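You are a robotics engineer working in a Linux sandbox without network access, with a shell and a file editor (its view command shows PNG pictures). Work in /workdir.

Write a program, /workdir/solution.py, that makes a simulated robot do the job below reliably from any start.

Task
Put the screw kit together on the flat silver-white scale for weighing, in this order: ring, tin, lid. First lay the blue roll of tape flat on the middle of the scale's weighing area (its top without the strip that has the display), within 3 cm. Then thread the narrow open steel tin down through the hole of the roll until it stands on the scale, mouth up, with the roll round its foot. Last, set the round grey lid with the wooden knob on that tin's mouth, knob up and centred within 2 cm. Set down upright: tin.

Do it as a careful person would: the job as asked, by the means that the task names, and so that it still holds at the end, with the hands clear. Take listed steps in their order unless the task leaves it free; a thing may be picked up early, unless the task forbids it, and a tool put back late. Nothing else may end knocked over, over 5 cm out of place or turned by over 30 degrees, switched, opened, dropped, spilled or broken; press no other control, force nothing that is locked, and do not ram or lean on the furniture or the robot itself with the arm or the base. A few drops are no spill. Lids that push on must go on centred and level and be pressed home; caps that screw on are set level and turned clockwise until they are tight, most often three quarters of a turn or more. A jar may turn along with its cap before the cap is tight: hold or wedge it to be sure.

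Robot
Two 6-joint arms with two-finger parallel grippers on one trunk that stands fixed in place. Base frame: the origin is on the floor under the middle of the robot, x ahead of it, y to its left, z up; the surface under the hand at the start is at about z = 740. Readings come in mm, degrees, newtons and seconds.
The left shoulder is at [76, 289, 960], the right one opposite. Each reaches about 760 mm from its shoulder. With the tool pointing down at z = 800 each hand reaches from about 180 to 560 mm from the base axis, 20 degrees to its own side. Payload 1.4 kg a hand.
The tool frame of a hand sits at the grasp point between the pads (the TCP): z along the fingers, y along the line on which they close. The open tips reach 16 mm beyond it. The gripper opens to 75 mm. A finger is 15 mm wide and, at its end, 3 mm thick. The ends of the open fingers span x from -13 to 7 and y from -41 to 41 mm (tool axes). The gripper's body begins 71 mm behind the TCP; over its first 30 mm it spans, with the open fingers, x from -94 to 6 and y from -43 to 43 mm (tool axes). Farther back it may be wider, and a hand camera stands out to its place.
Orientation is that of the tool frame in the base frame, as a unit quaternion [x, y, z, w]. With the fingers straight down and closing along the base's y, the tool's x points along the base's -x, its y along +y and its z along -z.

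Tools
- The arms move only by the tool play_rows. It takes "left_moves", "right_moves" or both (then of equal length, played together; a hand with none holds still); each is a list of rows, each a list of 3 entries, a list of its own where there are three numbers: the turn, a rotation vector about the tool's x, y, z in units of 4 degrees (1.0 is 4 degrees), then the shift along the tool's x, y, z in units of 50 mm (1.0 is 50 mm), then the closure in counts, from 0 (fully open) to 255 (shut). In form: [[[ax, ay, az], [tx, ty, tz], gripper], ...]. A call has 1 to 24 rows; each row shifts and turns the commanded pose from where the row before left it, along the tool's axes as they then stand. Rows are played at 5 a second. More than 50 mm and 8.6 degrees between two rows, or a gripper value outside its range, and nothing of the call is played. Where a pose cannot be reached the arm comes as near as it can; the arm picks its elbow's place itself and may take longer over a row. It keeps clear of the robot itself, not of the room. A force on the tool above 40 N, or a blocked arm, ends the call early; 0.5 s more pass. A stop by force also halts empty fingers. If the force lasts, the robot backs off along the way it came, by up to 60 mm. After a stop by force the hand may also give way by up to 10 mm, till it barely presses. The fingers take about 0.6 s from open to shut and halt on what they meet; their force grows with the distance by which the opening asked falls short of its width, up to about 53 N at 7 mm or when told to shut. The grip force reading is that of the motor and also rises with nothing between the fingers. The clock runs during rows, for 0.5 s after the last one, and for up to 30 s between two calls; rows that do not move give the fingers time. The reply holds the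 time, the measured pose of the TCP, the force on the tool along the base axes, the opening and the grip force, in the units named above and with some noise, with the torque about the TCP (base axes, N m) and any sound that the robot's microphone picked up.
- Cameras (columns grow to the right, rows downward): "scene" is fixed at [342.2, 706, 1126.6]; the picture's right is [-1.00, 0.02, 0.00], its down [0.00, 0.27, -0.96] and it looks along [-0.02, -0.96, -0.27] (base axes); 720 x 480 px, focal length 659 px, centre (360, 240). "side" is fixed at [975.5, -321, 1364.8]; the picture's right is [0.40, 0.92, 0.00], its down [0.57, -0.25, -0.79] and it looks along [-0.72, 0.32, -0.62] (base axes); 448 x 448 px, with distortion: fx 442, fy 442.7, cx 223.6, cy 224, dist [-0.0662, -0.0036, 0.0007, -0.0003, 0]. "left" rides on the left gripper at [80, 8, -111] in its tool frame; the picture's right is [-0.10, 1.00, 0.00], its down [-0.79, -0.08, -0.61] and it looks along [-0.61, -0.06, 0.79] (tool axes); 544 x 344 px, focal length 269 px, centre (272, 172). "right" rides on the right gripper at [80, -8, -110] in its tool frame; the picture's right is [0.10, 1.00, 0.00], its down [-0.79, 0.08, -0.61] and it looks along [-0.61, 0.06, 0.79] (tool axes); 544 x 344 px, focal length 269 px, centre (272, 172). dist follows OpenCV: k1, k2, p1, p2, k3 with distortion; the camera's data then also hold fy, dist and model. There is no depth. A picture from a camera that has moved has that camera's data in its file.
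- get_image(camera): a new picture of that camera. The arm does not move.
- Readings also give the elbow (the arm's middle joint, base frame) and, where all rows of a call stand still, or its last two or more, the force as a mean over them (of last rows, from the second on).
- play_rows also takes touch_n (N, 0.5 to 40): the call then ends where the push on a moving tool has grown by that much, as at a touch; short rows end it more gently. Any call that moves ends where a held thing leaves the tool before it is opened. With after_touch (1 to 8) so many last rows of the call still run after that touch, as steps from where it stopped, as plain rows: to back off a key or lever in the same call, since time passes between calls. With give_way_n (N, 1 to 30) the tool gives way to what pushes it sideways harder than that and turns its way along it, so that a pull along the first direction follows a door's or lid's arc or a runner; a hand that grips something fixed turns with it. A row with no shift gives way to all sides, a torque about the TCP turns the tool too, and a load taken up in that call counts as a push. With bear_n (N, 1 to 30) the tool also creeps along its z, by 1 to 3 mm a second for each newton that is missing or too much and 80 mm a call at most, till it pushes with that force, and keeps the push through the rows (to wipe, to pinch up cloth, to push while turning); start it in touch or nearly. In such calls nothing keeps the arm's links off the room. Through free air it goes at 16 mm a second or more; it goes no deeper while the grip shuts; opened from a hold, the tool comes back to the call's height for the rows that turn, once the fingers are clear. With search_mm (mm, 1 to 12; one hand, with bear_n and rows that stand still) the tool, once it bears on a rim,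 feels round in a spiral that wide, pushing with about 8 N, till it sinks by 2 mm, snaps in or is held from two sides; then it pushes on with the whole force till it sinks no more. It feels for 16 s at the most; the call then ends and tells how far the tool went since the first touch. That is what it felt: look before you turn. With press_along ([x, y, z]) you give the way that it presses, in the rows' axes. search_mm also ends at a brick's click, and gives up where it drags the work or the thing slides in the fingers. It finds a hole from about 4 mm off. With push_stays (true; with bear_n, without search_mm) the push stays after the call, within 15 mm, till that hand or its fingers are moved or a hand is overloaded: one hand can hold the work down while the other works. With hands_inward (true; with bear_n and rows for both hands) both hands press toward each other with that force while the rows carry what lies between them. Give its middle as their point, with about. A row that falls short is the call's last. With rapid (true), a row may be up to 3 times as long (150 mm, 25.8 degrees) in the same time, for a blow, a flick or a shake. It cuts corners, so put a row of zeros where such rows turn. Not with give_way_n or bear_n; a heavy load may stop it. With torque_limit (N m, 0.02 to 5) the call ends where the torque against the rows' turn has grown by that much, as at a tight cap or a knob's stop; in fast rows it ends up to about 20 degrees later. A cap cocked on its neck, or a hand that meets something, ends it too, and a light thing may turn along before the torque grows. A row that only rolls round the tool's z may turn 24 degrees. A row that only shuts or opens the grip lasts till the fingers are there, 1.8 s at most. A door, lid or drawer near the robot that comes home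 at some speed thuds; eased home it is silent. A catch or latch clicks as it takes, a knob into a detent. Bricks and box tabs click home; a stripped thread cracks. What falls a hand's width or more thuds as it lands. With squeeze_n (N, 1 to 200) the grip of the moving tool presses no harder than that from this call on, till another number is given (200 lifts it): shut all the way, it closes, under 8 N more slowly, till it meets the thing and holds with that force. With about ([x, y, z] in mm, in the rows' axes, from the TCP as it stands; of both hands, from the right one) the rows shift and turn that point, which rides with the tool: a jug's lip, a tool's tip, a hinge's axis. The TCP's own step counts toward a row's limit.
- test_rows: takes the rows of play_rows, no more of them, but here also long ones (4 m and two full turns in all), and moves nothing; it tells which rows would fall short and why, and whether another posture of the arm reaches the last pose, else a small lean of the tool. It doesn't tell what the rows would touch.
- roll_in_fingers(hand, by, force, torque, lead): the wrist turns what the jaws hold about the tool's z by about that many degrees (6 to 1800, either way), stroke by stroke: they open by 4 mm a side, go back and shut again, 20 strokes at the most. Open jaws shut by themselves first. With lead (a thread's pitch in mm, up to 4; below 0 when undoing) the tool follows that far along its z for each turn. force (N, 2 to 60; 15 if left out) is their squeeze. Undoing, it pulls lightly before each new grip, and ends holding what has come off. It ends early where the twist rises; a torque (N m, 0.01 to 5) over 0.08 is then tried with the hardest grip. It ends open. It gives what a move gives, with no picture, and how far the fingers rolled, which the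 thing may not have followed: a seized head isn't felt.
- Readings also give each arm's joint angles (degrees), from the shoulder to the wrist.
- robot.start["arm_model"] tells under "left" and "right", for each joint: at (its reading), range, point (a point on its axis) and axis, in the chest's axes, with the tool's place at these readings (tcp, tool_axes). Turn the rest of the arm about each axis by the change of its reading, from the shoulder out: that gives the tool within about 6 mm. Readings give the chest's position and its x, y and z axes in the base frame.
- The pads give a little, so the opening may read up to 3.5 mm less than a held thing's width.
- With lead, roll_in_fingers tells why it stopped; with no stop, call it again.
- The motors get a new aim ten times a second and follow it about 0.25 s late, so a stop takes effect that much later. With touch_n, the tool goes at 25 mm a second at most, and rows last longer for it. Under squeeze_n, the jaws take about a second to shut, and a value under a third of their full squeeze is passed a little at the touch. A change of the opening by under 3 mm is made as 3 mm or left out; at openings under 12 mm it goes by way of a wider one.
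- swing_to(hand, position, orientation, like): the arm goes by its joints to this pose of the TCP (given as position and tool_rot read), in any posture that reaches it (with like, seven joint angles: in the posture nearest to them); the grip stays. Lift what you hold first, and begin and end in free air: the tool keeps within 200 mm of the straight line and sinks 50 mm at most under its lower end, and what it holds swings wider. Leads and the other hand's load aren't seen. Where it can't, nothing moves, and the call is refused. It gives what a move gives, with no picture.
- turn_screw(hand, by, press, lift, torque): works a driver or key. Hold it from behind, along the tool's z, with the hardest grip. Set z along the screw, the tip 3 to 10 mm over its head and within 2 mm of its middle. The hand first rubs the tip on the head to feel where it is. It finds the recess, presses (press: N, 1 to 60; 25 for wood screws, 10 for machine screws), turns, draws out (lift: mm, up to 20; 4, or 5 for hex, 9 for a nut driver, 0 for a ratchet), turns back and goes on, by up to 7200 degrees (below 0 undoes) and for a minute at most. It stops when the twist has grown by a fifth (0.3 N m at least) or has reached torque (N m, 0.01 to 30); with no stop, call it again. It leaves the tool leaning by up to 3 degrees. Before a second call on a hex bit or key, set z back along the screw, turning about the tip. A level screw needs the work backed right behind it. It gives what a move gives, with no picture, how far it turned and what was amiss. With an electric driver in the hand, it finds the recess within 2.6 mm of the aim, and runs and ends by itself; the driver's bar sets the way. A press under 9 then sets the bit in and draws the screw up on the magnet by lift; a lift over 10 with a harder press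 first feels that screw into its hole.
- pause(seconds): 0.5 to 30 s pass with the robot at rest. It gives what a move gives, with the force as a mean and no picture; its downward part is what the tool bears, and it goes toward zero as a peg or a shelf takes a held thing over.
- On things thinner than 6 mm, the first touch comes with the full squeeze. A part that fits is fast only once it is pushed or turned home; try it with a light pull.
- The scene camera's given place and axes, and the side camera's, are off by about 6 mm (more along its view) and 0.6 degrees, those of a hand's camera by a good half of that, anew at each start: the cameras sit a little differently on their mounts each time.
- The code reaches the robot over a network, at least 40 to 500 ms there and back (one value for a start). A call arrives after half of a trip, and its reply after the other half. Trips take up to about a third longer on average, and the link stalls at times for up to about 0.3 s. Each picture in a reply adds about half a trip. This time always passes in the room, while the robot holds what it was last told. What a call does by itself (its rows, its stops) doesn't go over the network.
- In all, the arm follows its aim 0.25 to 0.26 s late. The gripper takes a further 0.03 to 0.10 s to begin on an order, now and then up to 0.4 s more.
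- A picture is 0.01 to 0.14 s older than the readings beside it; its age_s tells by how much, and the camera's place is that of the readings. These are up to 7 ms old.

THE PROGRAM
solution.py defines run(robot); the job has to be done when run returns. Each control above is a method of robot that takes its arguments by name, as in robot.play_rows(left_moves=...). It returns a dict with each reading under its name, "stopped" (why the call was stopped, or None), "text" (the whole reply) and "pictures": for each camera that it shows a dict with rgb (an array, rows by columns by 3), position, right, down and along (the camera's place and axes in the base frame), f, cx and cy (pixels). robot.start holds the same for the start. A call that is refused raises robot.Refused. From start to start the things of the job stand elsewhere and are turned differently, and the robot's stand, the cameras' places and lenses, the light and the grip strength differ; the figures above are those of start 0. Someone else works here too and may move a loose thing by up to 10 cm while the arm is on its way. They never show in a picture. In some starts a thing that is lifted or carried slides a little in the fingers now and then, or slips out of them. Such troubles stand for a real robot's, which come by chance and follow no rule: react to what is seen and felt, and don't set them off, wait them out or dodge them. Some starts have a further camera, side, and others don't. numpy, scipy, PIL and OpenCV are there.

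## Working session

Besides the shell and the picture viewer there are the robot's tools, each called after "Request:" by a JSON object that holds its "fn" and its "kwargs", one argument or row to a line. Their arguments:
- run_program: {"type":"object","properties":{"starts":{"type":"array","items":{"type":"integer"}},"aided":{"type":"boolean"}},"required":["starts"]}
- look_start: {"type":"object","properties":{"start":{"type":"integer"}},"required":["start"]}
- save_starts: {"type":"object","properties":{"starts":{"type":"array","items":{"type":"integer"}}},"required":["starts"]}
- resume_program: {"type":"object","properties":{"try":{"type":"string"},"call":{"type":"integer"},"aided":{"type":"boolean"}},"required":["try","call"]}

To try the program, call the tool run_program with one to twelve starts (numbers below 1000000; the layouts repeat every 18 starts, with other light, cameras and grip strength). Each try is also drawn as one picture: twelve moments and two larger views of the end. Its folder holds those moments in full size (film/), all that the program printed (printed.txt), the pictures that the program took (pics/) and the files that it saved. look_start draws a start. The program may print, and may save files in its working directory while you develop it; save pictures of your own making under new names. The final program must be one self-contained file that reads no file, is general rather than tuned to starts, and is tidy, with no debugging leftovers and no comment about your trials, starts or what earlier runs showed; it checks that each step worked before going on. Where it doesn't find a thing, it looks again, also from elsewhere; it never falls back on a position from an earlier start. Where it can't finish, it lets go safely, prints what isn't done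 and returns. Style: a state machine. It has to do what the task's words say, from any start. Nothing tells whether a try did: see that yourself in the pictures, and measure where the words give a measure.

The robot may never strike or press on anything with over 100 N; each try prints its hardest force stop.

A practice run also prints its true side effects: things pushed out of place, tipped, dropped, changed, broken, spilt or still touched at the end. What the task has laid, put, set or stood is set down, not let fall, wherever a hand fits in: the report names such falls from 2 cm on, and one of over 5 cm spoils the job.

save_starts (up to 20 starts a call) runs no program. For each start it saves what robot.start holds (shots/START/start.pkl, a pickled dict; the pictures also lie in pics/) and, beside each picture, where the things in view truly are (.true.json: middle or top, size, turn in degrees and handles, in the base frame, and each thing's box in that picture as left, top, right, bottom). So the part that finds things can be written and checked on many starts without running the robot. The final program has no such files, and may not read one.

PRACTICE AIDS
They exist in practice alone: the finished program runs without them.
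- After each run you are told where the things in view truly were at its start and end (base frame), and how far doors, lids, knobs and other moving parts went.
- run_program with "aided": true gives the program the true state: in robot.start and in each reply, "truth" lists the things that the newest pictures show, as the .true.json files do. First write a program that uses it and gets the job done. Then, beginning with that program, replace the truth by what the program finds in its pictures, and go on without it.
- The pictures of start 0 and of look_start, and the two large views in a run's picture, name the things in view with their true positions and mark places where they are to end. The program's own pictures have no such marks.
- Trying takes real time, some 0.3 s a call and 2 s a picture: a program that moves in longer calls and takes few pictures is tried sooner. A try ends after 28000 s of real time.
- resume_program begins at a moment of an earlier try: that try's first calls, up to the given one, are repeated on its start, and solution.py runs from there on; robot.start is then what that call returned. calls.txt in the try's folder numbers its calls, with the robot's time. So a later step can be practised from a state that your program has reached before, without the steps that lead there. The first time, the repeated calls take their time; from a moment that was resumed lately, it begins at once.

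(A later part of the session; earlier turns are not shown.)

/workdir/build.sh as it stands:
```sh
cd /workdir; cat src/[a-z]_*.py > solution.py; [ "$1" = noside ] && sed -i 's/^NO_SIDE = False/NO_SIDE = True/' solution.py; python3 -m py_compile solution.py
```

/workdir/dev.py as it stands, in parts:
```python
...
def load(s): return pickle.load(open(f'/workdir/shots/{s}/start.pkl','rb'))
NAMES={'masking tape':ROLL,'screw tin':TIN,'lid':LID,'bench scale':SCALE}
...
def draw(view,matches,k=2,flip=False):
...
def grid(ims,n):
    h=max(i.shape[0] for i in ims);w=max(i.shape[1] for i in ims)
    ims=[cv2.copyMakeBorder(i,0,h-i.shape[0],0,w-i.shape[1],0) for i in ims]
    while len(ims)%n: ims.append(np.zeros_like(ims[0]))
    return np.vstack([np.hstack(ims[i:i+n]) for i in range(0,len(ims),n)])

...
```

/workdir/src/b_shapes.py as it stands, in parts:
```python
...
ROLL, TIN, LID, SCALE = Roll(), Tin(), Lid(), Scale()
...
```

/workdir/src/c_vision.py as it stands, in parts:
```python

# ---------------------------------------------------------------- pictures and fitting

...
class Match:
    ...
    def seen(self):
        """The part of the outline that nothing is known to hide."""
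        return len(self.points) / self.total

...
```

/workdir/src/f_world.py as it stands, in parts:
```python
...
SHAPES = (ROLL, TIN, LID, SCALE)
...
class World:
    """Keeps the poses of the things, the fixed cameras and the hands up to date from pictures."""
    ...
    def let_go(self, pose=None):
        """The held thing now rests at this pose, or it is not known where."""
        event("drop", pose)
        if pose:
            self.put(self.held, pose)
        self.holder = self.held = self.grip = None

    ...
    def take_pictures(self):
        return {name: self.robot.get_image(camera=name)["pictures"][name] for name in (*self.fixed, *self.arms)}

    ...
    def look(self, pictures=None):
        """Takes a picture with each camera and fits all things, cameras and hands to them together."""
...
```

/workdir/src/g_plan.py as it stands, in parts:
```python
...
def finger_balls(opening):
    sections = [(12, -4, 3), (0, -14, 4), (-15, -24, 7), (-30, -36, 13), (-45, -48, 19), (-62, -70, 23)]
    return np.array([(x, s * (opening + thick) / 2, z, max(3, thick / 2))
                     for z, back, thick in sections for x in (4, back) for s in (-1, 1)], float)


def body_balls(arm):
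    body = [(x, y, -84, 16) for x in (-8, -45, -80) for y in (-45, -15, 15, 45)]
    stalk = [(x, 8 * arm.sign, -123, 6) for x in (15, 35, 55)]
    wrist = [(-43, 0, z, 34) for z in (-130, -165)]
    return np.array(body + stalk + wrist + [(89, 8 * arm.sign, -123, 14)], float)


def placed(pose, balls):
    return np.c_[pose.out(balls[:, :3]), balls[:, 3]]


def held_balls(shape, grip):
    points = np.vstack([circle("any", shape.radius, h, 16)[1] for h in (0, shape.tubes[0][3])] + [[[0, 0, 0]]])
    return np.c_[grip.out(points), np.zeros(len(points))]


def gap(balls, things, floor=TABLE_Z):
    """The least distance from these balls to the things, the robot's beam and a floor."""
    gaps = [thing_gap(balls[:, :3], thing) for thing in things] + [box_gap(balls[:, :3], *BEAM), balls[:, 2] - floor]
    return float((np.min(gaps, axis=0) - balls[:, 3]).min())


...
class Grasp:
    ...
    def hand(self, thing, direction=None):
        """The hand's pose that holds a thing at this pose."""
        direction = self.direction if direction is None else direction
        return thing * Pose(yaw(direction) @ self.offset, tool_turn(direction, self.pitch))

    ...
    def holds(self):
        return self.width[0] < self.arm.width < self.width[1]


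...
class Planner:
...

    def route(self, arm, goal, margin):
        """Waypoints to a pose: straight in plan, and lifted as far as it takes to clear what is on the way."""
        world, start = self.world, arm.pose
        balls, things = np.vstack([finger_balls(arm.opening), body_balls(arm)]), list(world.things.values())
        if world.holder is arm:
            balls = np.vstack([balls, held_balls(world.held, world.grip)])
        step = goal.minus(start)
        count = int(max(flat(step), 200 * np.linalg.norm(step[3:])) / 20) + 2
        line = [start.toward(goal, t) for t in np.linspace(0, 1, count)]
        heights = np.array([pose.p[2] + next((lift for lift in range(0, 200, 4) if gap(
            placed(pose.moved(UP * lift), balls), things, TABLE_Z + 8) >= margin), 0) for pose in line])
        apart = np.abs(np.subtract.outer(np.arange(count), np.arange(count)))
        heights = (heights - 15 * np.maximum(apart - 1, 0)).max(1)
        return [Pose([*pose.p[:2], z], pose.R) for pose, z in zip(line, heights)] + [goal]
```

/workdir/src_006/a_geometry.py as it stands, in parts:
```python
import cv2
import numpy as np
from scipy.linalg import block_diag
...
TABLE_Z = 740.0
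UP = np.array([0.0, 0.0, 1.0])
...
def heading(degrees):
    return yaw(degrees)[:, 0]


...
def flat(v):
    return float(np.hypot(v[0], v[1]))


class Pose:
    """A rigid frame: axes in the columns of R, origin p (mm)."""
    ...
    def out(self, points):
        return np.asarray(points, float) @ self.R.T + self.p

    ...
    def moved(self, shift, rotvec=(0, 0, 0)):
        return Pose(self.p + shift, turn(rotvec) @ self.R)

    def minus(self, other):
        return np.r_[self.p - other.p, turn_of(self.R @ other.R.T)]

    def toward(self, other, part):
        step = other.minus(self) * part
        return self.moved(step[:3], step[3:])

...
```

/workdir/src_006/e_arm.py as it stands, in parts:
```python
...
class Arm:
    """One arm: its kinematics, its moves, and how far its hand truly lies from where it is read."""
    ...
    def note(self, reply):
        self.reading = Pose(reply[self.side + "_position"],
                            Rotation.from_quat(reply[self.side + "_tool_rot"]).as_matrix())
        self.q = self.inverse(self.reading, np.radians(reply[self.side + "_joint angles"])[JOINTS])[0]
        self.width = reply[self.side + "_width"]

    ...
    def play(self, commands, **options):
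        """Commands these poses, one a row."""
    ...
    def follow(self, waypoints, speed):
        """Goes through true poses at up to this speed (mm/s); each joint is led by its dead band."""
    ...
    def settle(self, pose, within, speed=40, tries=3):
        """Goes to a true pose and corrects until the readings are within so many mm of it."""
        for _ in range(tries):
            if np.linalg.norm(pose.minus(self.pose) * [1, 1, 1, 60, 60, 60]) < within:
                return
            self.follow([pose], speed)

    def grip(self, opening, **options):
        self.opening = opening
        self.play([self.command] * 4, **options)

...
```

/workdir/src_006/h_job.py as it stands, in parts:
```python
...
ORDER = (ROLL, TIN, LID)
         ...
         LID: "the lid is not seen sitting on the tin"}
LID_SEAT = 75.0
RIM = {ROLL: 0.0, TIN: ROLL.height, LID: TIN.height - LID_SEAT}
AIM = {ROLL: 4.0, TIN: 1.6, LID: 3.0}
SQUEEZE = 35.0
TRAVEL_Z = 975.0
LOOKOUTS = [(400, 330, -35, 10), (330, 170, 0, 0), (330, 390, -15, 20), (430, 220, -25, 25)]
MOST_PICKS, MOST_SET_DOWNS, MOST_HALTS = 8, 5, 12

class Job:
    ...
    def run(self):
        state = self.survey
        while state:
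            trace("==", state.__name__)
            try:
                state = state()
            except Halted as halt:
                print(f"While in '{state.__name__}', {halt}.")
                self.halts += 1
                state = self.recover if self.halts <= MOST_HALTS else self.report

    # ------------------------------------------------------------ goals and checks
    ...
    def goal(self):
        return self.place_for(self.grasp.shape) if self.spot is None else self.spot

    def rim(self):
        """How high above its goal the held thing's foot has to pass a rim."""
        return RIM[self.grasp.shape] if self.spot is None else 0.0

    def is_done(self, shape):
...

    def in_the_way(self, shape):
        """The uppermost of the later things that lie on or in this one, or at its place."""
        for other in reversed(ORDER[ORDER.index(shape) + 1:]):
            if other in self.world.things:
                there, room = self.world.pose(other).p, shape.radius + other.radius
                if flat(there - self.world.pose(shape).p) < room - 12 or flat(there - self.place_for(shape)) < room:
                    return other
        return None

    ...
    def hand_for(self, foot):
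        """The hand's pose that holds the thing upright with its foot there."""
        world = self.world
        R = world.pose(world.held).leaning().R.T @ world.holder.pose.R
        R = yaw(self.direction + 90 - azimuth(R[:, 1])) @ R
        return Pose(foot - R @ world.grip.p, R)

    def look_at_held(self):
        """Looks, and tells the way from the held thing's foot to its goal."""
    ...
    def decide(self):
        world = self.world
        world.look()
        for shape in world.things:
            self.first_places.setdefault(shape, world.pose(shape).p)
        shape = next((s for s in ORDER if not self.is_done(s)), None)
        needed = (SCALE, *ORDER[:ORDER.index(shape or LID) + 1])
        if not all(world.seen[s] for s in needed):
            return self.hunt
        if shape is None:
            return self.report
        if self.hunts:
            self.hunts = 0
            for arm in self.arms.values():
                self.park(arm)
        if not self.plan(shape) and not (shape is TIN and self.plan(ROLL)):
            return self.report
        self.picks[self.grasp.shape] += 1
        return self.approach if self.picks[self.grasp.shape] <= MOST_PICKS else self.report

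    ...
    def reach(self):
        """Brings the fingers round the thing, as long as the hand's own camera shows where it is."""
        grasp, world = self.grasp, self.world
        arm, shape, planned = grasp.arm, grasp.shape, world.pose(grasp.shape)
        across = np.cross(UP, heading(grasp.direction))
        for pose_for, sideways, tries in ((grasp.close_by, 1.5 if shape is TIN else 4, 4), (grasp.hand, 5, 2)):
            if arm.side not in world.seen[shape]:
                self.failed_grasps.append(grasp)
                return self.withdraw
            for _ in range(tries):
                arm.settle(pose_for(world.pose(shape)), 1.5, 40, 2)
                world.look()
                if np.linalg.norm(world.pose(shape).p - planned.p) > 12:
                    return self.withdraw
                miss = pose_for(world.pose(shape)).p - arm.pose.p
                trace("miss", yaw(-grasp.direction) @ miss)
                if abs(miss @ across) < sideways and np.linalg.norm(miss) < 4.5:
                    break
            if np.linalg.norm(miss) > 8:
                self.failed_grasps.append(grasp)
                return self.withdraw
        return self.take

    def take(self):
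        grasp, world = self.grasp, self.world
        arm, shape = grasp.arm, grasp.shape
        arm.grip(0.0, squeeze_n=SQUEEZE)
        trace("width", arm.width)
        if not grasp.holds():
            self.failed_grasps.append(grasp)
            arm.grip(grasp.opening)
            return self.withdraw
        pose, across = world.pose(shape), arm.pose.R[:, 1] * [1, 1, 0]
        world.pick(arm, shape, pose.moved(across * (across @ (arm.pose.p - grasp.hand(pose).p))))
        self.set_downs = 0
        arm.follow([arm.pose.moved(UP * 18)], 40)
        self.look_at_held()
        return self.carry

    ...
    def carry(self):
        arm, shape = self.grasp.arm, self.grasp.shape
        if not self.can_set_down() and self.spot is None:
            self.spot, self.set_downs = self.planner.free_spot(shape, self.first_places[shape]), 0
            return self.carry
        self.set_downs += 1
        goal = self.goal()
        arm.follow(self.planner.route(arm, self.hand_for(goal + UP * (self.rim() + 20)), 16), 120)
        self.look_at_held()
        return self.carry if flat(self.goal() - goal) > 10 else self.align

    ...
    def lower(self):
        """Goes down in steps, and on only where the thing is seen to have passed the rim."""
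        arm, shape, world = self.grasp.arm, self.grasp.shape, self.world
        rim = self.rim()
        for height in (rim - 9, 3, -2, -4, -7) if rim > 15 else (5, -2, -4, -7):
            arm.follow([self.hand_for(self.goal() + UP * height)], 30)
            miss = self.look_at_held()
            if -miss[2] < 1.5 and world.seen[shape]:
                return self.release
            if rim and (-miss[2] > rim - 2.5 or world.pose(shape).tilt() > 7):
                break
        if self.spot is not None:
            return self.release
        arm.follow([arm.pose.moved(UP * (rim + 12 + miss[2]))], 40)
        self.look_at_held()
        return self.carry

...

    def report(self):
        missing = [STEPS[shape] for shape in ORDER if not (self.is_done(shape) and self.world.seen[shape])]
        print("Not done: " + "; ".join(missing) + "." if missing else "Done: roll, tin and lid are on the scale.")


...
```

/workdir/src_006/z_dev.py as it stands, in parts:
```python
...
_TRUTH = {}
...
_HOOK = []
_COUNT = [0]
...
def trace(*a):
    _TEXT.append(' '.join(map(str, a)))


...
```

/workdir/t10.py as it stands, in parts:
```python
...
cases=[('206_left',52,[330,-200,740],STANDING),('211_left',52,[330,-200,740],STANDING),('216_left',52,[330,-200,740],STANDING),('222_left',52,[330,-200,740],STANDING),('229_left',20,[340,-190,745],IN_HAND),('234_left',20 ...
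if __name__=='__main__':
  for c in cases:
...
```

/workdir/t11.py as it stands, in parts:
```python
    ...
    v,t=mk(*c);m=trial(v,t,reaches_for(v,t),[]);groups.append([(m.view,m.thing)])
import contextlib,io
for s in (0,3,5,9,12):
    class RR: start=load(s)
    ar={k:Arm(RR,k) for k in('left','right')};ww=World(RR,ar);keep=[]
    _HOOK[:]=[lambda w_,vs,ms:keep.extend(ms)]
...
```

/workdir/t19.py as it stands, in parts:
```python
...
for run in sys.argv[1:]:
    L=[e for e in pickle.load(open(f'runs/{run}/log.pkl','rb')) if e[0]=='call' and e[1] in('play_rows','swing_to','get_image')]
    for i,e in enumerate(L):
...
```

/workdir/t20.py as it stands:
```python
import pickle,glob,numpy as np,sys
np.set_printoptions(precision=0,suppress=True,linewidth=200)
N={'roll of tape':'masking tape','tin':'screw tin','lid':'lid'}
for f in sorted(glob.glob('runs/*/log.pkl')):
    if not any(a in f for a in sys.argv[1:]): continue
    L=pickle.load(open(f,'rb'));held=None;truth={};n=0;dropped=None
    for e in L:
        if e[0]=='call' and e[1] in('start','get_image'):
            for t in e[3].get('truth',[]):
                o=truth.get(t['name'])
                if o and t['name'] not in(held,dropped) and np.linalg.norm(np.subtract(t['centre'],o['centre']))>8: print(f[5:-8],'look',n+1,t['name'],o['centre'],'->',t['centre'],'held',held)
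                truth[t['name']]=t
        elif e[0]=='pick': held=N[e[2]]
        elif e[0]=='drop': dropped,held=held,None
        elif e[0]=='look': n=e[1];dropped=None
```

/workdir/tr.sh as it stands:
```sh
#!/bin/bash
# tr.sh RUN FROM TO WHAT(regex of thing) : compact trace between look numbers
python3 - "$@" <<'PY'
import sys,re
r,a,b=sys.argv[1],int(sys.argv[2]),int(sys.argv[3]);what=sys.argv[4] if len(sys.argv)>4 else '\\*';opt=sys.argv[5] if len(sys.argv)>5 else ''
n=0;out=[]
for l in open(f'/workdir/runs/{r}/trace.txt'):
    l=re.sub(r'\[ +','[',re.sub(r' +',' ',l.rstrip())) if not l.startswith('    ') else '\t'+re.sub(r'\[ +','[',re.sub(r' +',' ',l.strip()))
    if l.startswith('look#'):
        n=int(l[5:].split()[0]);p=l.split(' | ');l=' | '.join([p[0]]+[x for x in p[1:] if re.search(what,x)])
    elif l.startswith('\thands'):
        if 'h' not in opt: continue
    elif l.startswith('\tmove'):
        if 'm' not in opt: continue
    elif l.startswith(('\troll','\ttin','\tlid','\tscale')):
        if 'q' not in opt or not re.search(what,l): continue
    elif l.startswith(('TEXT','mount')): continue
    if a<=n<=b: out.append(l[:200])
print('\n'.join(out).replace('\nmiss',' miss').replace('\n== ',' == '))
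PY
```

```bash
cd /workdir && sed -i "s/for t in e\[3\].get('truth',\[\]):/for t in [t for t in e[3].get('truth',[]) if t['name'] in ('masking tape','screw tin','lid','bench scale')]:/" t20.py && python3 t20.py 005 006
```

```text
006_start2 look 24 masking tape [600.0, 20.0, 770.0] -> [649.0, -36.0, 770.0] held screw tin
006_start2 look 45 masking tape [602.0, 21.0, 770.0] -> [652.0, -39.0, 770.0] held screw tin
006_start3 look 18 masking tape [651.0, -29.0, 770.0] -> [701.0, -88.0, 770.0] held screw tin
```

```bash
cd /workdir && python3 - <<'E'
def sub(f,a,b,n=1):
    s=open('src/'+f).read()
    assert s.count(a)>=1,(f,a)
    open('src/'+f,'w').write(s.replace(a,b) if n==0 else s.replace(a,b,n))
s=open('src/g_plan.py').read()
i=s.index('    def route(self, arm, goal, margin):')
s=s[:i]+'''    def detour(self, start, goal):
        """The hand's poses, if any, by way of which the held thing keeps off the scale's button."""
        world = self.world
        scale, feet = world.pose(SCALE), [pose.out(world.grip.p) for pose in (start, goal)]
        button = scale.out([*SCALE.button, 0])

        def cost(corners):
            legs = list(zip(corners, corners[1:]))
            nearest = min(flat(point - button) for a, b in legs for point in np.linspace(a, b, 40))
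            return sum(flat(b - a) for a, b in legs) + 6 * max(0, world.held.radius + 22 - nearest)

        corners = [button + heading(way) * (world.held.radius + 40) for way in range(0, 360, 15)]
        corner = min(corners, key=lambda point: cost([feet[0], point, feet[1]]))
        if cost(feet) < cost([feet[0], corner, feet[1]]) + 10:
            return []
        first, second = flat(corner - feet[0]), flat(feet[1] - corner)
        pose = start.toward(goal, first / (first + second))
        return [pose.moved((corner - pose.out(world.grip.p)) * [1, 1, 0])]

    def route(self, arm, goal, margin):
        """Waypoints to a pose, lifted as far as it takes to clear what is on the way; a load is kept low."""
        world, corners = self.world, [arm.pose, goal]
        balls, things = np.vstack([finger_balls(arm.opening), body_balls(arm)]), list(world.things.values())
        if world.holder is arm:
            balls = np.vstack([balls, held_balls(world.held, world.grip)])
            corners[1:1] = self.detour(*corners)
        line = corners[:1]
        for a, b in zip(corners, corners[1:]):
            count = int(max(flat(b.p - a.p), 200 * np.linalg.norm(b.minus(a)[3:])) / 15) + 1
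            line += [a.toward(b, (i + 1) / count) for i in range(count)]
        heights = np.array([pose.p[2] for pose in line])
        if world.holder is arm:
            heights[1:-1] = min(heights[0], heights[-1])
        for i, pose in enumerate(line):
            lifted = (Pose([*pose.p[:2], z], pose.R) for z in heights[i] + np.arange(0, 200, 4))
            heights[i] = next((p.p[2] for p in lifted if gap(placed(p, balls), things, TABLE_Z + 8) >= margin), goal.p[2])
        apart = np.abs(np.subtract.outer(np.arange(len(line)), np.arange(len(line))))
        heights = (heights - 20 * np.maximum(apart - 1, 0)).max(1)
        return [Pose([*pose.p[:2], z], pose.R) for pose, z in zip(line, heights)] + [goal]
'''
open('src/g_plan.py','w').write(s)

f='h_job.py'
sub(f,'LID_SEAT = 75.0','LID_SEAT = 75.5')
sub(f,'AIM = {ROLL: 4.0, TIN: 1.6, LID: 3.0}\n','AIM = {ROLL: 4.0, TIN: 1.6, LID: 3.0}\nLIFT = {ROLL: 20.0, TIN: 40.0, LID: 20.0}\nCLEARANCE = {ROLL: 18.0, TIN: 40.0, LID: 18.0}\n')
sub(f,'MOST_PICKS, MOST_SET_DOWNS, MOST_HALTS = 8, 5, 12','MOST_PICKS, MOST_SET_DOWNS, MOST_HALTS = 12, 4, 16')
sub(f,'''                state = self.recover if self.halts <= MOST_HALTS else self.report
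''','''                state = self.recover if self.halts < MOST_HALTS + 3 else self.abandon
''')
sub(f,'''        needed = (SCALE, *ORDER[:ORDER.index(shape or LID) + 1])
        if not all(world.seen[s] for s in needed):
            return self.hunt
        if shape is None:
            return self.report
''','''        if not all(map(self.is_seen, (SCALE, *ORDER[:ORDER.index(shape or LID) + 1]))):
            return self.hunt
        if shape is None or self.halts >= MOST_HALTS:
            return self.report
''')
sub(f,'''    def in_the_way(self, shape):
''','''    def is_seen(self, shape):
        """Whether the last look showed the thing; the tin shows also by the lid that it bears."""
        return bool(self.world.seen[shape]) or shape is TIN and self.is_seen(LID) and self.is_done(LID)

    def in_the_way(self, shape):
''')
sub(f,'(self.is_done(shape) and self.world.seen[shape])','(self.is_done(shape) and self.is_seen(shape))')
sub(f,'''        for pose_for, sideways, tries in ((grasp.close_by, 1.5 if shape is TIN else 4, 4), (grasp.hand, 5, 2)):
''','''        for pose_for, sideways, within in ((grasp.close_by, 1.5 if shape is TIN else 4, 4.5),
                                           (grasp.hand, 5, 2.5 if shape is LID else 4.5)):
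''')
sub(f,'''            for _ in range(tries):
                arm.settle(pose_for''','''            for _ in range(4):
                arm.settle(pose_for''')
sub(f,'''                if abs(miss @ across) < sideways and np.linalg.norm(miss) < 4.5:
''','''                if abs(miss @ across) < sideways and np.linalg.norm(miss - across * (miss @ across)) < within:
''')
sub(f,'''        arm.grip(0.0, squeeze_n=SQUEEZE)
        trace("width", arm.width)
        if not grasp.holds():
            self.failed_grasps.append(grasp)
            arm.grip(grasp.opening)
            return self.withdraw
''','''        self.failed_grasps.append(grasp)
        arm.grip(0.0, squeeze_n=SQUEEZE)
        trace("width", arm.width)
        if not grasp.holds():
            arm.grip(grasp.opening)
            return self.withdraw
        self.failed_grasps.remove(grasp)
''')
sub(f,'arm.follow([arm.pose.moved(UP * 18)], 40)','arm.follow([arm.pose.moved(UP * LIFT[shape])], 40)')
sub(f,'''        arm.follow(self.planner.route(arm, self.hand_for(goal + UP * (self.rim() + 20)), 16), 120)
''','''        above = self.hand_for(goal + UP * (self.rim() + CLEARANCE[shape] + 4))
        arm.follow(self.planner.route(arm, above, CLEARANCE[shape]), 120)
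''')
sub(f,'''        for height in (rim - 9, 3, -2, -4, -7) if rim > 15 else (5, -2, -4, -7):
            arm.follow([self.hand_for(self.goal() + UP * height)], 30)
            miss = self.look_at_held()
            if -miss[2] < 1.5 and world.seen[shape]:
                return self.release
''','''        for height in (rim - 9, -1, -3, -5) if rim else (-1, -3, -5):
            arm.follow([self.hand_for(self.goal() + UP * height)], 30)
            miss = self.look_at_held()
            if -miss[2] < 2 - 0.8 * min(height, 0) and world.seen[shape]:
                return self.release
''')
sub(f,'''    def report(self):
''','''    def abandon(self):
        """The last resort: lowers what is held till it touches, lets go and lifts the hand."""
        arm, world = self.world.holder, self.world
        if arm:
            depth = world.pose(world.held).p[2] - TABLE_Z + 5
            for move in (lambda: arm.play([arm.command.moved(-UP * depth)], touch_n=12),
                         lambda: arm.grip(self.grasp.opening), self.draw_back):
                with contextlib.suppress(Halted):
                    move()
            world.let_go()
        return self.report

    def report(self):
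''')
sub('a_geometry.py','import cv2\n','import contextlib\n\nimport cv2\n')
E
bash build.sh && sed -n 1,80p dev.py
```

```text
import glob,json,pickle,sys
for _f in sorted(glob.glob('/workdir/src/[a-z]_*.py')): exec(compile(open(_f).read(),_f,'exec'),globals())
np.set_printoptions(precision=1,suppress=True,linewidth=220)
def load(s): return pickle.load(open(f'/workdir/shots/{s}/start.pkl','rb'))
NAMES={'masking tape':ROLL,'screw tin':TIN,'lid':LID,'bench scale':SCALE}
def truth_things(lst):
    out={}
    for t in lst:
        if t['name'] in NAMES:
            sh=NAMES[t['name']]
            out[sh]=Pose([*t['centre'][:2],t['foot_top_z'][0]],yaw(t['yaw']+90) if sh is SCALE else None)
    return out
def start_truth(s):
    l=[]
    for f in glob.glob(f'/workdir/shots/{s}/pics/*.true.json'): l+=json.load(open(f))['things']
    return truth_things(l)
def draw(view,matches,k=2,flip=False):
    im=cv2.resize(view.rgb[:,:,::-1].astype(np.uint8),None,fx=k,fy=k,interpolation=cv2.INTER_CUBIC)
    cov=cv2.resize((view.robot_depth<1e5).astype(np.uint8),None,fx=k,fy=k,interpolation=cv2.INTER_NEAREST)
    cs,_=cv2.findContours((cov>0).astype(np.uint8),cv2.RETR_LIST,cv2.CHAIN_APPROX_NONE);cv2.drawContours(im,cs,-1,(255,0,255),1)
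    for m in matches:
        if m.view.name!=view.name or not len(m.points):continue
        u=m.view.project(m.thing.pose.out(m.points));g=m.weight*np.exp(-.5*m.errors()**2)
        for p,gg in zip(u,g):
            cv2.circle(im,tuple(np.round(((p+.5)*k-.5)*8).astype(int)),8,(0,255,0) if gg>.5 else (0,0,255),-1,cv2.LINE_AA,3)
    return im[::-1,::-1].copy() if flip else im
def grid(ims,n):
    h=max(i.shape[0] for i in ims);w=max(i.shape[1] for i in ims)
    ims=[cv2.copyMakeBorder(i,0,h-i.shape[0],0,w-i.shape[1],0) for i in ims]
    while len(ims)%n: ims.append(np.zeros_like(ims[0]))
    return np.vstack([np.hstack(ims[i:i+n]) for i in range(0,len(ims),n)])

def read_pose(d,h): return Pose(d[h+'_position'],Rotation.from_quat(d[h+'_tool_rot']).as_matrix())
def getp(spec):
    o,a,i=spec;v=np.array(getattr(o,a),float);return v[i] if i is not None else float(v)
def setp(spec,x):
    o,a,i=spec
    if i is None:setattr(o,a,x)
    else: v=np.array(getattr(o,a),float);v[i]=x;setattr(o,a,v)
def allpts(m):
    parts=[p for p in m.thing.shape.outline(m.thing.pose.into(m.view.camera.pose.p)) if len(p[1])]
    return np.vstack([p[1] for p in parts])
def shape_step(groups,specs,damp=.3):
    n=len(specs);HS=np.eye(n)*damp;gS=np.zeros(n)
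    for matches in groups:
        unknown=list({id(e):e for m in matches for e in (m.thing,m.view.camera)}.values());N=6*len(unknown)
        place={id(e):np.arange(6*i,6*i+6) for i,e in enumerate(unknown)}
        H=np.zeros((N+n,N+n));g=np.zeros(N+n)
        for e in unknown:
            i=place[id(e)];info=np.linalg.inv(e.prior_cov);H[np.ix_(i,i)]+=info;g[i]+=info@e.pose.minus(e.prior)
        for m in matches:
            if not len(m.points):continue
            P=allpts(m);idx=np.linalg.norm(m.points[:,None]-P[None],axis=2).argmin(1)
            err=m.errors();Jt,Jc=m.gradients();JS=np.zeros((len(err),n))
            for k,sp in enumerate(specs):
                if not isinstance(m.thing.shape,sp[0]):continue
                x=getp(sp);setp(sp,x+1e-4);P2=allpts(m);setp(sp,x)
                if len(P2)==len(P): JS[:,k]=(((P2-P)[idx]/1e-4@m.thing.pose.R.T)*Jt[:,:3]).sum(1)
            J=np.c_[Jt,Jc,JS];w=m.weight*m.share/(1+(err/1.2)**2)**2/1.44
            i=np.r_[place[id(m.thing)],place[id(m.view.camera)],N+np.arange(n)]
            H[np.ix_(i,i)]+=(J.T*w)@J;g[i]+=J.T@(w*err)
        K=H[N:,:N]@np.linalg.inv(H[:N,:N]);HS+=H[N:,N:]-K@H[:N,N:];gS+=g[N:]-K@g[:N]
    st=np.clip(-np.linalg.solve(HS,gS),-1.5,1.5)
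    for sp,x in zip(specs,st):setp(sp,getp(sp)+x)
```

```bash
cd /workdir && ls runs/006_start2/pics | head -12; cat > replay.py <<'E'
"""replay.py RUN FROM TO [draw numbers]: replays the looks of a run with the present vision."""
from dev import *
import dev
def replay(run,first,last,draws=(),noside=False):
    L=pickle.load(open(f'runs/{run}/log.pkl','rb'))
    files={c:sorted(glob.glob(f'runs/{run}/pics/*_{c}.png'),key=lambda f:int(f.split('/')[-1].split('_')[0])) for c in('scene','side','left','right')}
    count=dict.fromkeys(files,0)
    def withrgb(pics):
        out={}
        for c,p in pics.items():
            f=files[c][count[c]];count[c]+=1
            if not(noside and c=='side'): out[c]=dict(p,file=f)
        return out
    def loaded(pics): return {c:dict(p,rgb=cv2.imread(p['file'])[:,:,::-1]) for c,p in pics.items()}
    class R: pass
    robot=R();robot.start=dict(L[0][3]);pics=withrgb(robot.start['pictures']);robot.start['pictures']=loaded(pics)
    arms={s:Arm(robot,s) for s in('left','right')};world=World(robot,arms)
    by={s.name:s for s in SHAPES}
    def hook(world,views,matches):
        if dev._COUNT[0] in draws: cv2.imwrite(f'v/look{dev._COUNT[0]}.png',grid([draw(v,matches,1.5 if v.name!='scene' else 1.2,v.name in arms) for v in views],2))
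    dev._HOOK.append(hook)
    for e in L:
        if e[0]=='call':
            r=e[3]
            if 'clock' in r: dev._TRUTH['clock']=r['clock']
            if e[1] in('start','get_image'):
                for t in r.get('truth',[]):
                    if t['name'] in NAMES: dev._TRUTH[NAMES[t['name']]]=t
            if e[1]=='get_image': pics.update(withrgb(r['pictures']))
            elif e[1]!='start':
                withrgb(r.get('pictures',{}))
                for s,a in arms.items():
                    if s+'_moves' in e[2] or e[2].get('hand')==s: a.note(r)
        elif e[0]=='pick':
            world.holder,world.held,world.grip=arms[e[1]],by[e[2]],Pose(*e[3][1:]);world.things.pop(by[e[2]],None)
        elif e[0]=='drop': world.let_go(Pose(*e[1][1:]) if e[1] else None)
        elif e[0]=='look':
            if e[1]>last: break
            dev._COUNT[0]=e[1]-1
            world.look(loaded(pics))
    return world
if __name__=='__main__':
    import os
    replay(sys.argv[1],int(sys.argv[2]),int(sys.argv[3]),[int(a) for a in sys.argv[4:] if a.isdigit()],'noside' in sys.argv)
    os.makedirs('runs/replay',exist_ok=True);open('runs/replay/trace.txt','w').write('\n'.join(dev._TEXT)+'\n')
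E
time python3 replay.py 006_start2 1 26 && ./tr.sh replay 23 26 'tin' qh | cut -c1-220
```

```text
000_left.json
000_left.png
000_right.json
000_right.png
000_scene.json
000_scene.png
000_side.json
000_side.png
004_scene.json
004_scene.png
005_side.json
005_side.png
look#23 t=121 | tin* [379 266 789] 2 srld d[6 2 1] T2
	hands left [395.6 352.1 974.3] b[0.1 -0.1 0.3 -0.3 0.1 -0.7] [5.4 -1.7 -1.9] q[-19 7 99 66 56 -75] w51.5 right [379.8 266.8 799.6] b[-0.8 0.6 0.1 -0.6 -0.9 -2.1] [0.7 1.3 -0.7] q[60 64 58 9 82 -5] w6
	searched roll of tape scene:0.46 side:0.48
	tin scene:0.91/0.81 right:0.90/0.55 left:0.81/0.67 side:0.52/0.36
look#24 t=127 | tin* [602 34 823] 3 srld d[5 2 1] T3
	hands left [395.8 352.2 974.3] b[0.1 -0.1 0.3 -0.3 0.1 -0.7] [5.4 -1.6 -1.8] q[-19 7 99 66 56 -75] w51.5 right [600.8 31.1 868.3] b[-0.3 0.4 -0.2 -0.5 -1.2 -1.6] [1.5 1.6 -0.1] q[32 51 69 8 91 2] w68
	tin scene:0.91/0.86 right:0.79/0.63 left:0.92/0.46 side:0.91/0.49
look#25 t=134 | tin* [397 268 788] 4 srld d[6 2 1] T4
	hands left [395.9 352.2 974.4] b[0.1 -0.1 0.3 -0.3 0.1 -0.7] [5.4 -1.6 -1.8] q[-19 7 99 66 56 -75] w51.5 right [393.1 267. 844.5] b[-0.6 0.6 -0.1 -0.1 -0.7 -2.1] [1.9 2.3 0. ] q[59 59 59 9 84 -7] w67
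	tin scene:0.92/0.72 right:0.82/0.63 left:0.93/0.42 side:0.92/0.42
look#26 t=137 | tin* [383 271 793] 0 srld d[6 2 0] T0
	hands left [396.1 352.2 974.3] b[0.1 -0.1 0.3 -0.3 0.1 -0.7] [5.4 -1.7 -1.9] q[-19 7 99 66 56 -75] w51.5 right [382.9 271.4 850.5] b[-0.5 0.6 -0.1 -0. -0.4 -2.4] [2.2 2.9 0.3] q[60 61 54 16 83 -5] w6
real	0m25.347s
user	0m24.989s
sys	0m0.488s
```

```bash
cd /workdir && time python3 replay.py 006_start6 1 36 35 && ./tr.sh replay 31 36 'tin|lid' q | cut -c1-200
```

```text
look#31 t=157 | tin [662 -30 803] 0 srld d[10 1 0] T0 | lid* [661 -28 880] 0 rdsl d[10 0 1] T1
	tin scene:0.77/0.18 right:0.00/0.09 left:0.82/0.18 side:0.70/0.13
	lid scene:0.77/0.37 right:0.41/0.86 left:0.83/0.51 side:0.84/0.60
look#32 t=160 | tin [662 -30 803] 0 sld d[10 1 0] T0 | lid* [662 -30 857] 0 sld d[10 1 1] T1
	tin scene:0.77/0.18 right:0.98/0.10 left:0.81/0.18 side:0.82/0.13
	lid scene:0.73/0.40 right:0.42/0.86 left:0.83/0.52 side:0.84/0.59
look#33 t=162 | tin [662 -30 803] 0 sld d[10 1 0] T0 | lid* [664 -30 857] 1 sld d[10 0 1] T1
	tin scene:0.78/0.18 right:0.00/0.09 left:0.81/0.18 side:0.81/0.13
	lid scene:0.80/0.37 right:0.41/0.85 left:0.86/0.48 side:0.85/0.59
look#34 t=164 | tin [662 -30 803] 0 sld d[10 1 0] T0 | lid* [664 -30 857] 1 sld d[10 0 1] T1
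	tin scene:0.70/0.23 right:0.67/0.25 left:0.67/0.25 side:0.61/0.19
	lid scene:0.87/0.69 right:0.56/0.87 left:0.85/0.98 side:0.92/0.95
look#35 t=179 | tin [662 -30 803] 0 srld d[10 1 0] T0 | lid [664 -30 856] 0 srld d[10 0 1] T0
	tin scene:0.79/0.19 right:0.00/0.00 left:0.82/0.19 side:0.70/0.12
	lid scene:0.86/0.70 right:0.90/0.73 left:0.80/0.98 side:0.91/0.95
look#36 t=190 | tin [662 -30 803] 0 sld d[10 1 0] T0 | lid [664 -30 856] 1 srld d[10 0 1] T0
real	0m27.654s
user	0m27.437s
sys	0m0.412s
```

Request:
{"fn": "run_program", "kwargs": {
  "starts": [2,3,6,9,8,10],
  "aided": true
}}

```text
start 2: the program ran to its end; ended at 150 s after 169 calls; force stops 0; side effects: none; picture: runs/007_start2/film.png
truly, at the start (base frame, mm): masking tape middle [306.0, -7.0, 752.0], turned -162.0 degrees; bench scale pan top [598.0, 20.0, 758.0], turned -90.0 degrees; screw tin middle [377.0, 270.0, 785.0], turned -139.0 degrees; lid middle [330.0, -150.0, 762.0], turned -90.0 degrees; bench scale tare button middle [494.0, -35.0, 759.0], slid to -0.0 (shut 0.0, open 2.0); bench scale middle [580.0, 20.0, 749.0], turned -90.0 degrees; short beech rail middle [668.0, 239.0, 749.0], turned -2.0 degrees; short beech rail middle [659.0, 321.0, 749.0], turned 0.0 degrees; short beech rail middle [670.0, 403.0, 749.0], turned -1.0 degrees
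truly, at the end (base frame, mm): masking tape middle [598.0, 21.0, 770.0], turned -136.0 degrees; bench scale pan top [598.0, 20.0, 758.0], turned -90.0 degrees; screw tin middle [599.0, 22.0, 803.0], turned -174.0 degrees; lid middle [600.0, 23.0, 855.0], turned -59.0 degrees; short beech rail middle [659.0, 321.0, 749.0], turned 0.0 degrees; bench scale tare button middle [494.0, -35.0, 759.0], slid to -0.0 (shut 0.0, open 2.0); short beech rail middle [670.0, 403.0, 749.0], turned -1.0 degrees; blue crate middle [715.0, -360.0, 825.0], turned 0.0 degrees; short beech rail middle [668.0, 239.0, 749.0], turned -2.0 degrees; short beech rail middle [677.0, 485.0, 749.0], turned 1.0 degrees; bench scale middle [580.0, 20.0, 749.0], turned -90.0 degrees
truly, parts that move: bench scale tare button slides from 0 (shut) to 2 (open) mm: -0 at the start, -0 to -0 on the way, -0 at the end
Done: roll, tin and lid are on the scale.

start 3: the program ran to its end; ended at 237 s after 179 calls; force stops 0; side effects: none; picture: runs/007_start3/film.png
truly, at the start (base frame, mm): masking tape middle [427.0, -60.0, 752.0], turned -32.0 degrees; bench scale pan top [648.0, -30.0, 758.0], turned -90.0 degrees; screw tin middle [471.0, 120.0, 785.0], turned 69.0 degrees; lid middle [380.0, -200.0, 762.0], turned -90.0 degrees; bench scale tare button middle [544.0, -85.0, 759.0], slid to -0.0 (shut 0.0, open 2.0); bench scale middle [630.0, -30.0, 749.0], turned -90.0 degrees
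truly, at the end (base frame, mm): masking tape middle [648.0, -29.0, 770.0], turned -32.0 degrees; screw tin middle [649.0, -29.0, 803.0], turned 50.0 degrees; lid middle [647.0, -27.0, 855.0], turned -60.0 degrees; short beech rail middle [709.0, 271.0, 749.0], turned 0.0 degrees; short beech rail middle [720.0, 353.0, 749.0], turned -1.0 degrees; bench scale tare button middle [544.0, -85.0, 759.0], slid to -0.0 (shut 0.0, open 2.0); short beech rail middle [718.0, 189.0, 749.0], turned -2.0 degrees; blue crate middle [765.0, -410.0, 825.0], turned 0.0 degrees; short beech rail middle [727.0, 435.0, 749.0], turned 1.0 degrees; bench scale middle [630.0, -30.0, 749.0], turned -90.0 degrees
truly, parts that move: bench scale tare button slides from 0 (shut) to 2 (open) mm: -0 at the start, -0 to -0 on the way, -0 at the end
Done: roll, tin and lid are on the scale.

start 6: the program ran to its end; ended at 188 s after 210 calls; force stops 0; side effects: none; picture: runs/007_start6/film.png
truly, at the start (base frame, mm): masking tape middle [356.0, -84.0, 752.0], turned -90.0 degrees; bench scale pan top [648.0, -30.0, 758.0], turned -90.0 degrees; screw tin middle [365.0, 234.0, 785.0], turned 7.0 degrees; lid middle [380.0, -200.0, 762.0], turned -90.0 degrees; bench scale tare button middle [544.0, -85.0, 759.0], slid to -0.0 (shut 0.0, open 2.0); bench scale middle [630.0, -30.0, 749.0], turned -90.0 degrees; short beech rail middle [718.0, 189.0, 749.0], turned -2.0 degrees; short beech rail middle [709.0, 271.0, 749.0], turned 0.0 degrees
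truly, at the end (base frame, mm): masking tape middle [650.0, -29.0, 770.0], turned -101.0 degrees; screw tin middle [652.0, -31.0, 803.0], turned -27.0 degrees; lid middle [652.0, -31.0, 855.0], turned -111.0 degrees; short beech rail middle [709.0, 271.0, 749.0], turned 0.0 degrees; bench scale tare button middle [544.0, -85.0, 759.0], slid to -0.0 (shut 0.0, open 2.0); short beech rail middle [720.0, 353.0, 749.0], turned -1.0 degrees; short beech rail middle [718.0, 189.0, 749.0], turned -2.0 degrees; blue crate middle [765.0, -410.0, 825.0], turned 0.0 degrees; short beech rail middle [727.0, 435.0, 749.0], turned 1.0 degrees; bench scale middle [630.0, -30.0, 749.0], turned -90.0 degrees
truly, parts that move: bench scale tare button slides from 0 (shut) to 2 (open) mm: -0 at the start, -0 to -0 on the way, -0 at the end
Done: roll, tin and lid are on the scale.

start 9: the program ran to its end; ended at 299 s after 221 calls; force stops 0; side effects: none; picture: runs/007_start9/film.png
truly, at the start (base frame, mm): masking tape middle [408.0, 37.0, 752.0], turned 69.0 degrees; bench scale pan top [698.0, 20.0, 758.0], turned -90.0 degrees; screw tin middle [419.0, 209.0, 785.0], turned -58.0 degrees; lid middle [430.0, -150.0, 762.0], turned -90.0 degrees; bench scale tare button middle [594.0, -35.0, 759.0], slid to -0.0 (shut 0.0, open 2.0); bench scale middle [680.0, 20.0, 749.0], turned -90.0 degrees
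truly, at the end (base frame, mm): masking tape middle [686.0, 25.0, 770.0], turned 56.0 degrees; bench scale pan top [698.0, 20.0, 758.0], turned -90.0 degrees; screw tin middle [688.0, 25.0, 803.0], turned -85.0 degrees; lid middle [690.0, 25.0, 855.0], turned -63.0 degrees; bench scale tare button middle [594.0, -35.0, 759.0], slid to -0.0 (shut 0.0, open 2.0); short beech rail middle [759.0, 321.0, 749.0], turned 0.0 degrees; short beech rail middle [770.0, 403.0, 749.0], turned -1.0 degrees; short beech rail middle [768.0, 239.0, 749.0], turned -2.0 degrees; blue crate middle [815.0, -360.0, 825.0], turned 0.0 degrees; short beech rail middle [777.0, 485.0, 749.0], turned 1.0 degrees; bench scale middle [680.0, 20.0, 749.0], turned -90.0 degrees
truly, parts that move: bench scale tare button slides from 0 (shut) to 2 (open) mm: -0 at the start, -0 to -0 on the way, -0 at the end
While in 'carry', the left arm stopped in row 14 (left hand): the held thing left the tool; the commanded pose is now the measured one.
Done: roll, tin and lid are on the scale.

start 8: the program ran to its end; ended at 170 s after 198 calls; force stops 0; side effects: none; picture: runs/007_start8/film.png
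truly, at the start (base frame, mm): masking tape middle [338.0, 18.0, 752.0], turned 53.0 degrees; bench scale pan top [598.0, 20.0, 758.0], turned -90.0 degrees; screw tin middle [439.0, 201.0, 785.0], turned -106.0 degrees; lid middle [330.0, -150.0, 762.0], turned -90.0 degrees; bench scale tare button middle [494.0, -35.0, 759.0], slid to -0.0 (shut 0.0, open 2.0); short beech rail middle [668.0, 239.0, 749.0], turned -2.0 degrees; short beech rail middle [659.0, 321.0, 749.0], turned 0.0 degrees; bench scale middle [580.0, 20.0, 749.0], turned -90.0 degrees; short beech rail middle [670.0, 403.0, 749.0], turned -1.0 degrees
truly, at the end (base frame, mm): masking tape middle [602.0, 18.0, 770.0], turned 70.0 degrees; bench scale pan top [598.0, 20.0, 758.0], turned -90.0 degrees; screw tin middle [603.0, 15.0, 803.0], turned -120.0 degrees; lid middle [605.0, 16.0, 855.0], turned -59.0 degrees; short beech rail middle [659.0, 321.0, 749.0], turned 0.0 degrees; short beech rail middle [670.0, 403.0, 749.0], turned -1.0 degrees; bench scale tare button middle [494.0, -35.0, 759.0], slid to -0.0 (shut 0.0, open 2.0); short beech rail middle [668.0, 239.0, 749.0], turned -2.0 degrees; blue crate middle [715.0, -360.0, 825.0], turned 0.0 degrees; short beech rail middle [677.0, 485.0, 749.0], turned 1.0 degrees; bench scale middle [580.0, 20.0, 749.0], turned -90.0 degrees
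truly, parts that move: bench scale tare button slides from 0 (shut) to 2 (open) mm: -0 at the start, -0 to -0 on the way, -0 at the end; lane A step key slides from 0 (shut) to 5 (open) mm: -0 at the start, -0 to -0 on the way, -0 at the end
Done: roll, tin and lid are on the scale.

start 10: the program ran to its end; ended at 180 s after 167 calls; force stops 0; side effects: none; picture: runs/007_start10/film.png
truly, at the start (base frame, mm): masking tape middle [333.0, -5.0, 752.0], turned 21.0 degrees; bench scale pan top [648.0, 20.0, 758.0], turned -90.0 degrees; screw tin middle [402.0, 293.0, 785.0], turned -114.0 degrees; lid middle [380.0, -150.0, 762.0], turned -90.0 degrees; bench scale tare button middle [544.0, -35.0, 759.0], slid to -0.0 (shut 0.0, open 2.0); bench scale middle [630.0, 20.0, 749.0], turned -90.0 degrees; short beech rail middle [718.0, 239.0, 749.0], turned -2.0 degrees; short beech rail middle [709.0, 321.0, 749.0], turned 0.0 degrees
truly, at the end (base frame, mm): masking tape middle [648.0, 18.0, 770.0], turned 57.0 degrees; bench scale pan top [648.0, 20.0, 758.0], turned -90.0 degrees; screw tin middle [650.0, 19.0, 803.0], turned -147.0 degrees; lid middle [653.0, 19.0, 855.0], turned -60.0 degrees; short beech rail middle [709.0, 321.0, 749.0], turned 0.0 degrees; bench scale tare button middle [544.0, -35.0, 759.0], slid to -0.0 (shut 0.0, open 2.0); short beech rail middle [720.0, 403.0, 749.0], turned -1.0 degrees; blue crate middle [765.0, -360.0, 825.0], turned 0.0 degrees; short beech rail middle [718.0, 239.0, 749.0], turned -2.0 degrees; short beech rail middle [727.0, 485.0, 749.0], turned 1.0 degrees; bench scale middle [630.0, 20.0, 749.0], turned -90.0 degrees
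truly, parts that move: bench scale tare button slides from 0 (shut) to 2 (open) mm: -0 at the start, -0 to -0 on the way, -0 at the end
Done: roll, tin and lid are on the scale.
```

```bash
cd /workdir && python3 t18.py 007 | cut -c1-150; python3 t20.py 007; cp -r src src_007; bash build.sh noside
```

```text
runs/007_start10/log.pkl
  roll left: -0 -0 -1 0
  tin right: -1 6 -0 2 -0
  lid left: -1 1 1 0 -0
runs/007_start2/log.pkl
  roll left: 0 0 -0 0
  tin right: -30 1 1 -4 -0
  lid left: -1 2 2 -0 -1
runs/007_start3/log.pkl
  roll right: -0 -2 -2 0 1
  tin right: -0 2 0 1 -1 -1
  lid left: -1 1 1 0
runs/007_start6/log.pkl
  roll right: 0 -3 -1 0 0
  tin right: -3 2 0 -0 0 0 -1 0 -1 1 1
  lid right: -2 -1 -0 1 0
runs/007_start8/log.pkl
  roll left: -0 -0 0 0 1
  tin left: -0 -2 -1 0 1 -1 -0 1 -0 0
  lid left: -1 4 0 -1 1
runs/007_start9/log.pkl
  roll left: -0 -4 0 1
  tin left: -1 STOP[in row 14 left] z=890 t=10
  tin left: 0(T25) -4 -1 -1 2 -0 1 -1
  lid left: -1 1 1 0 0
```

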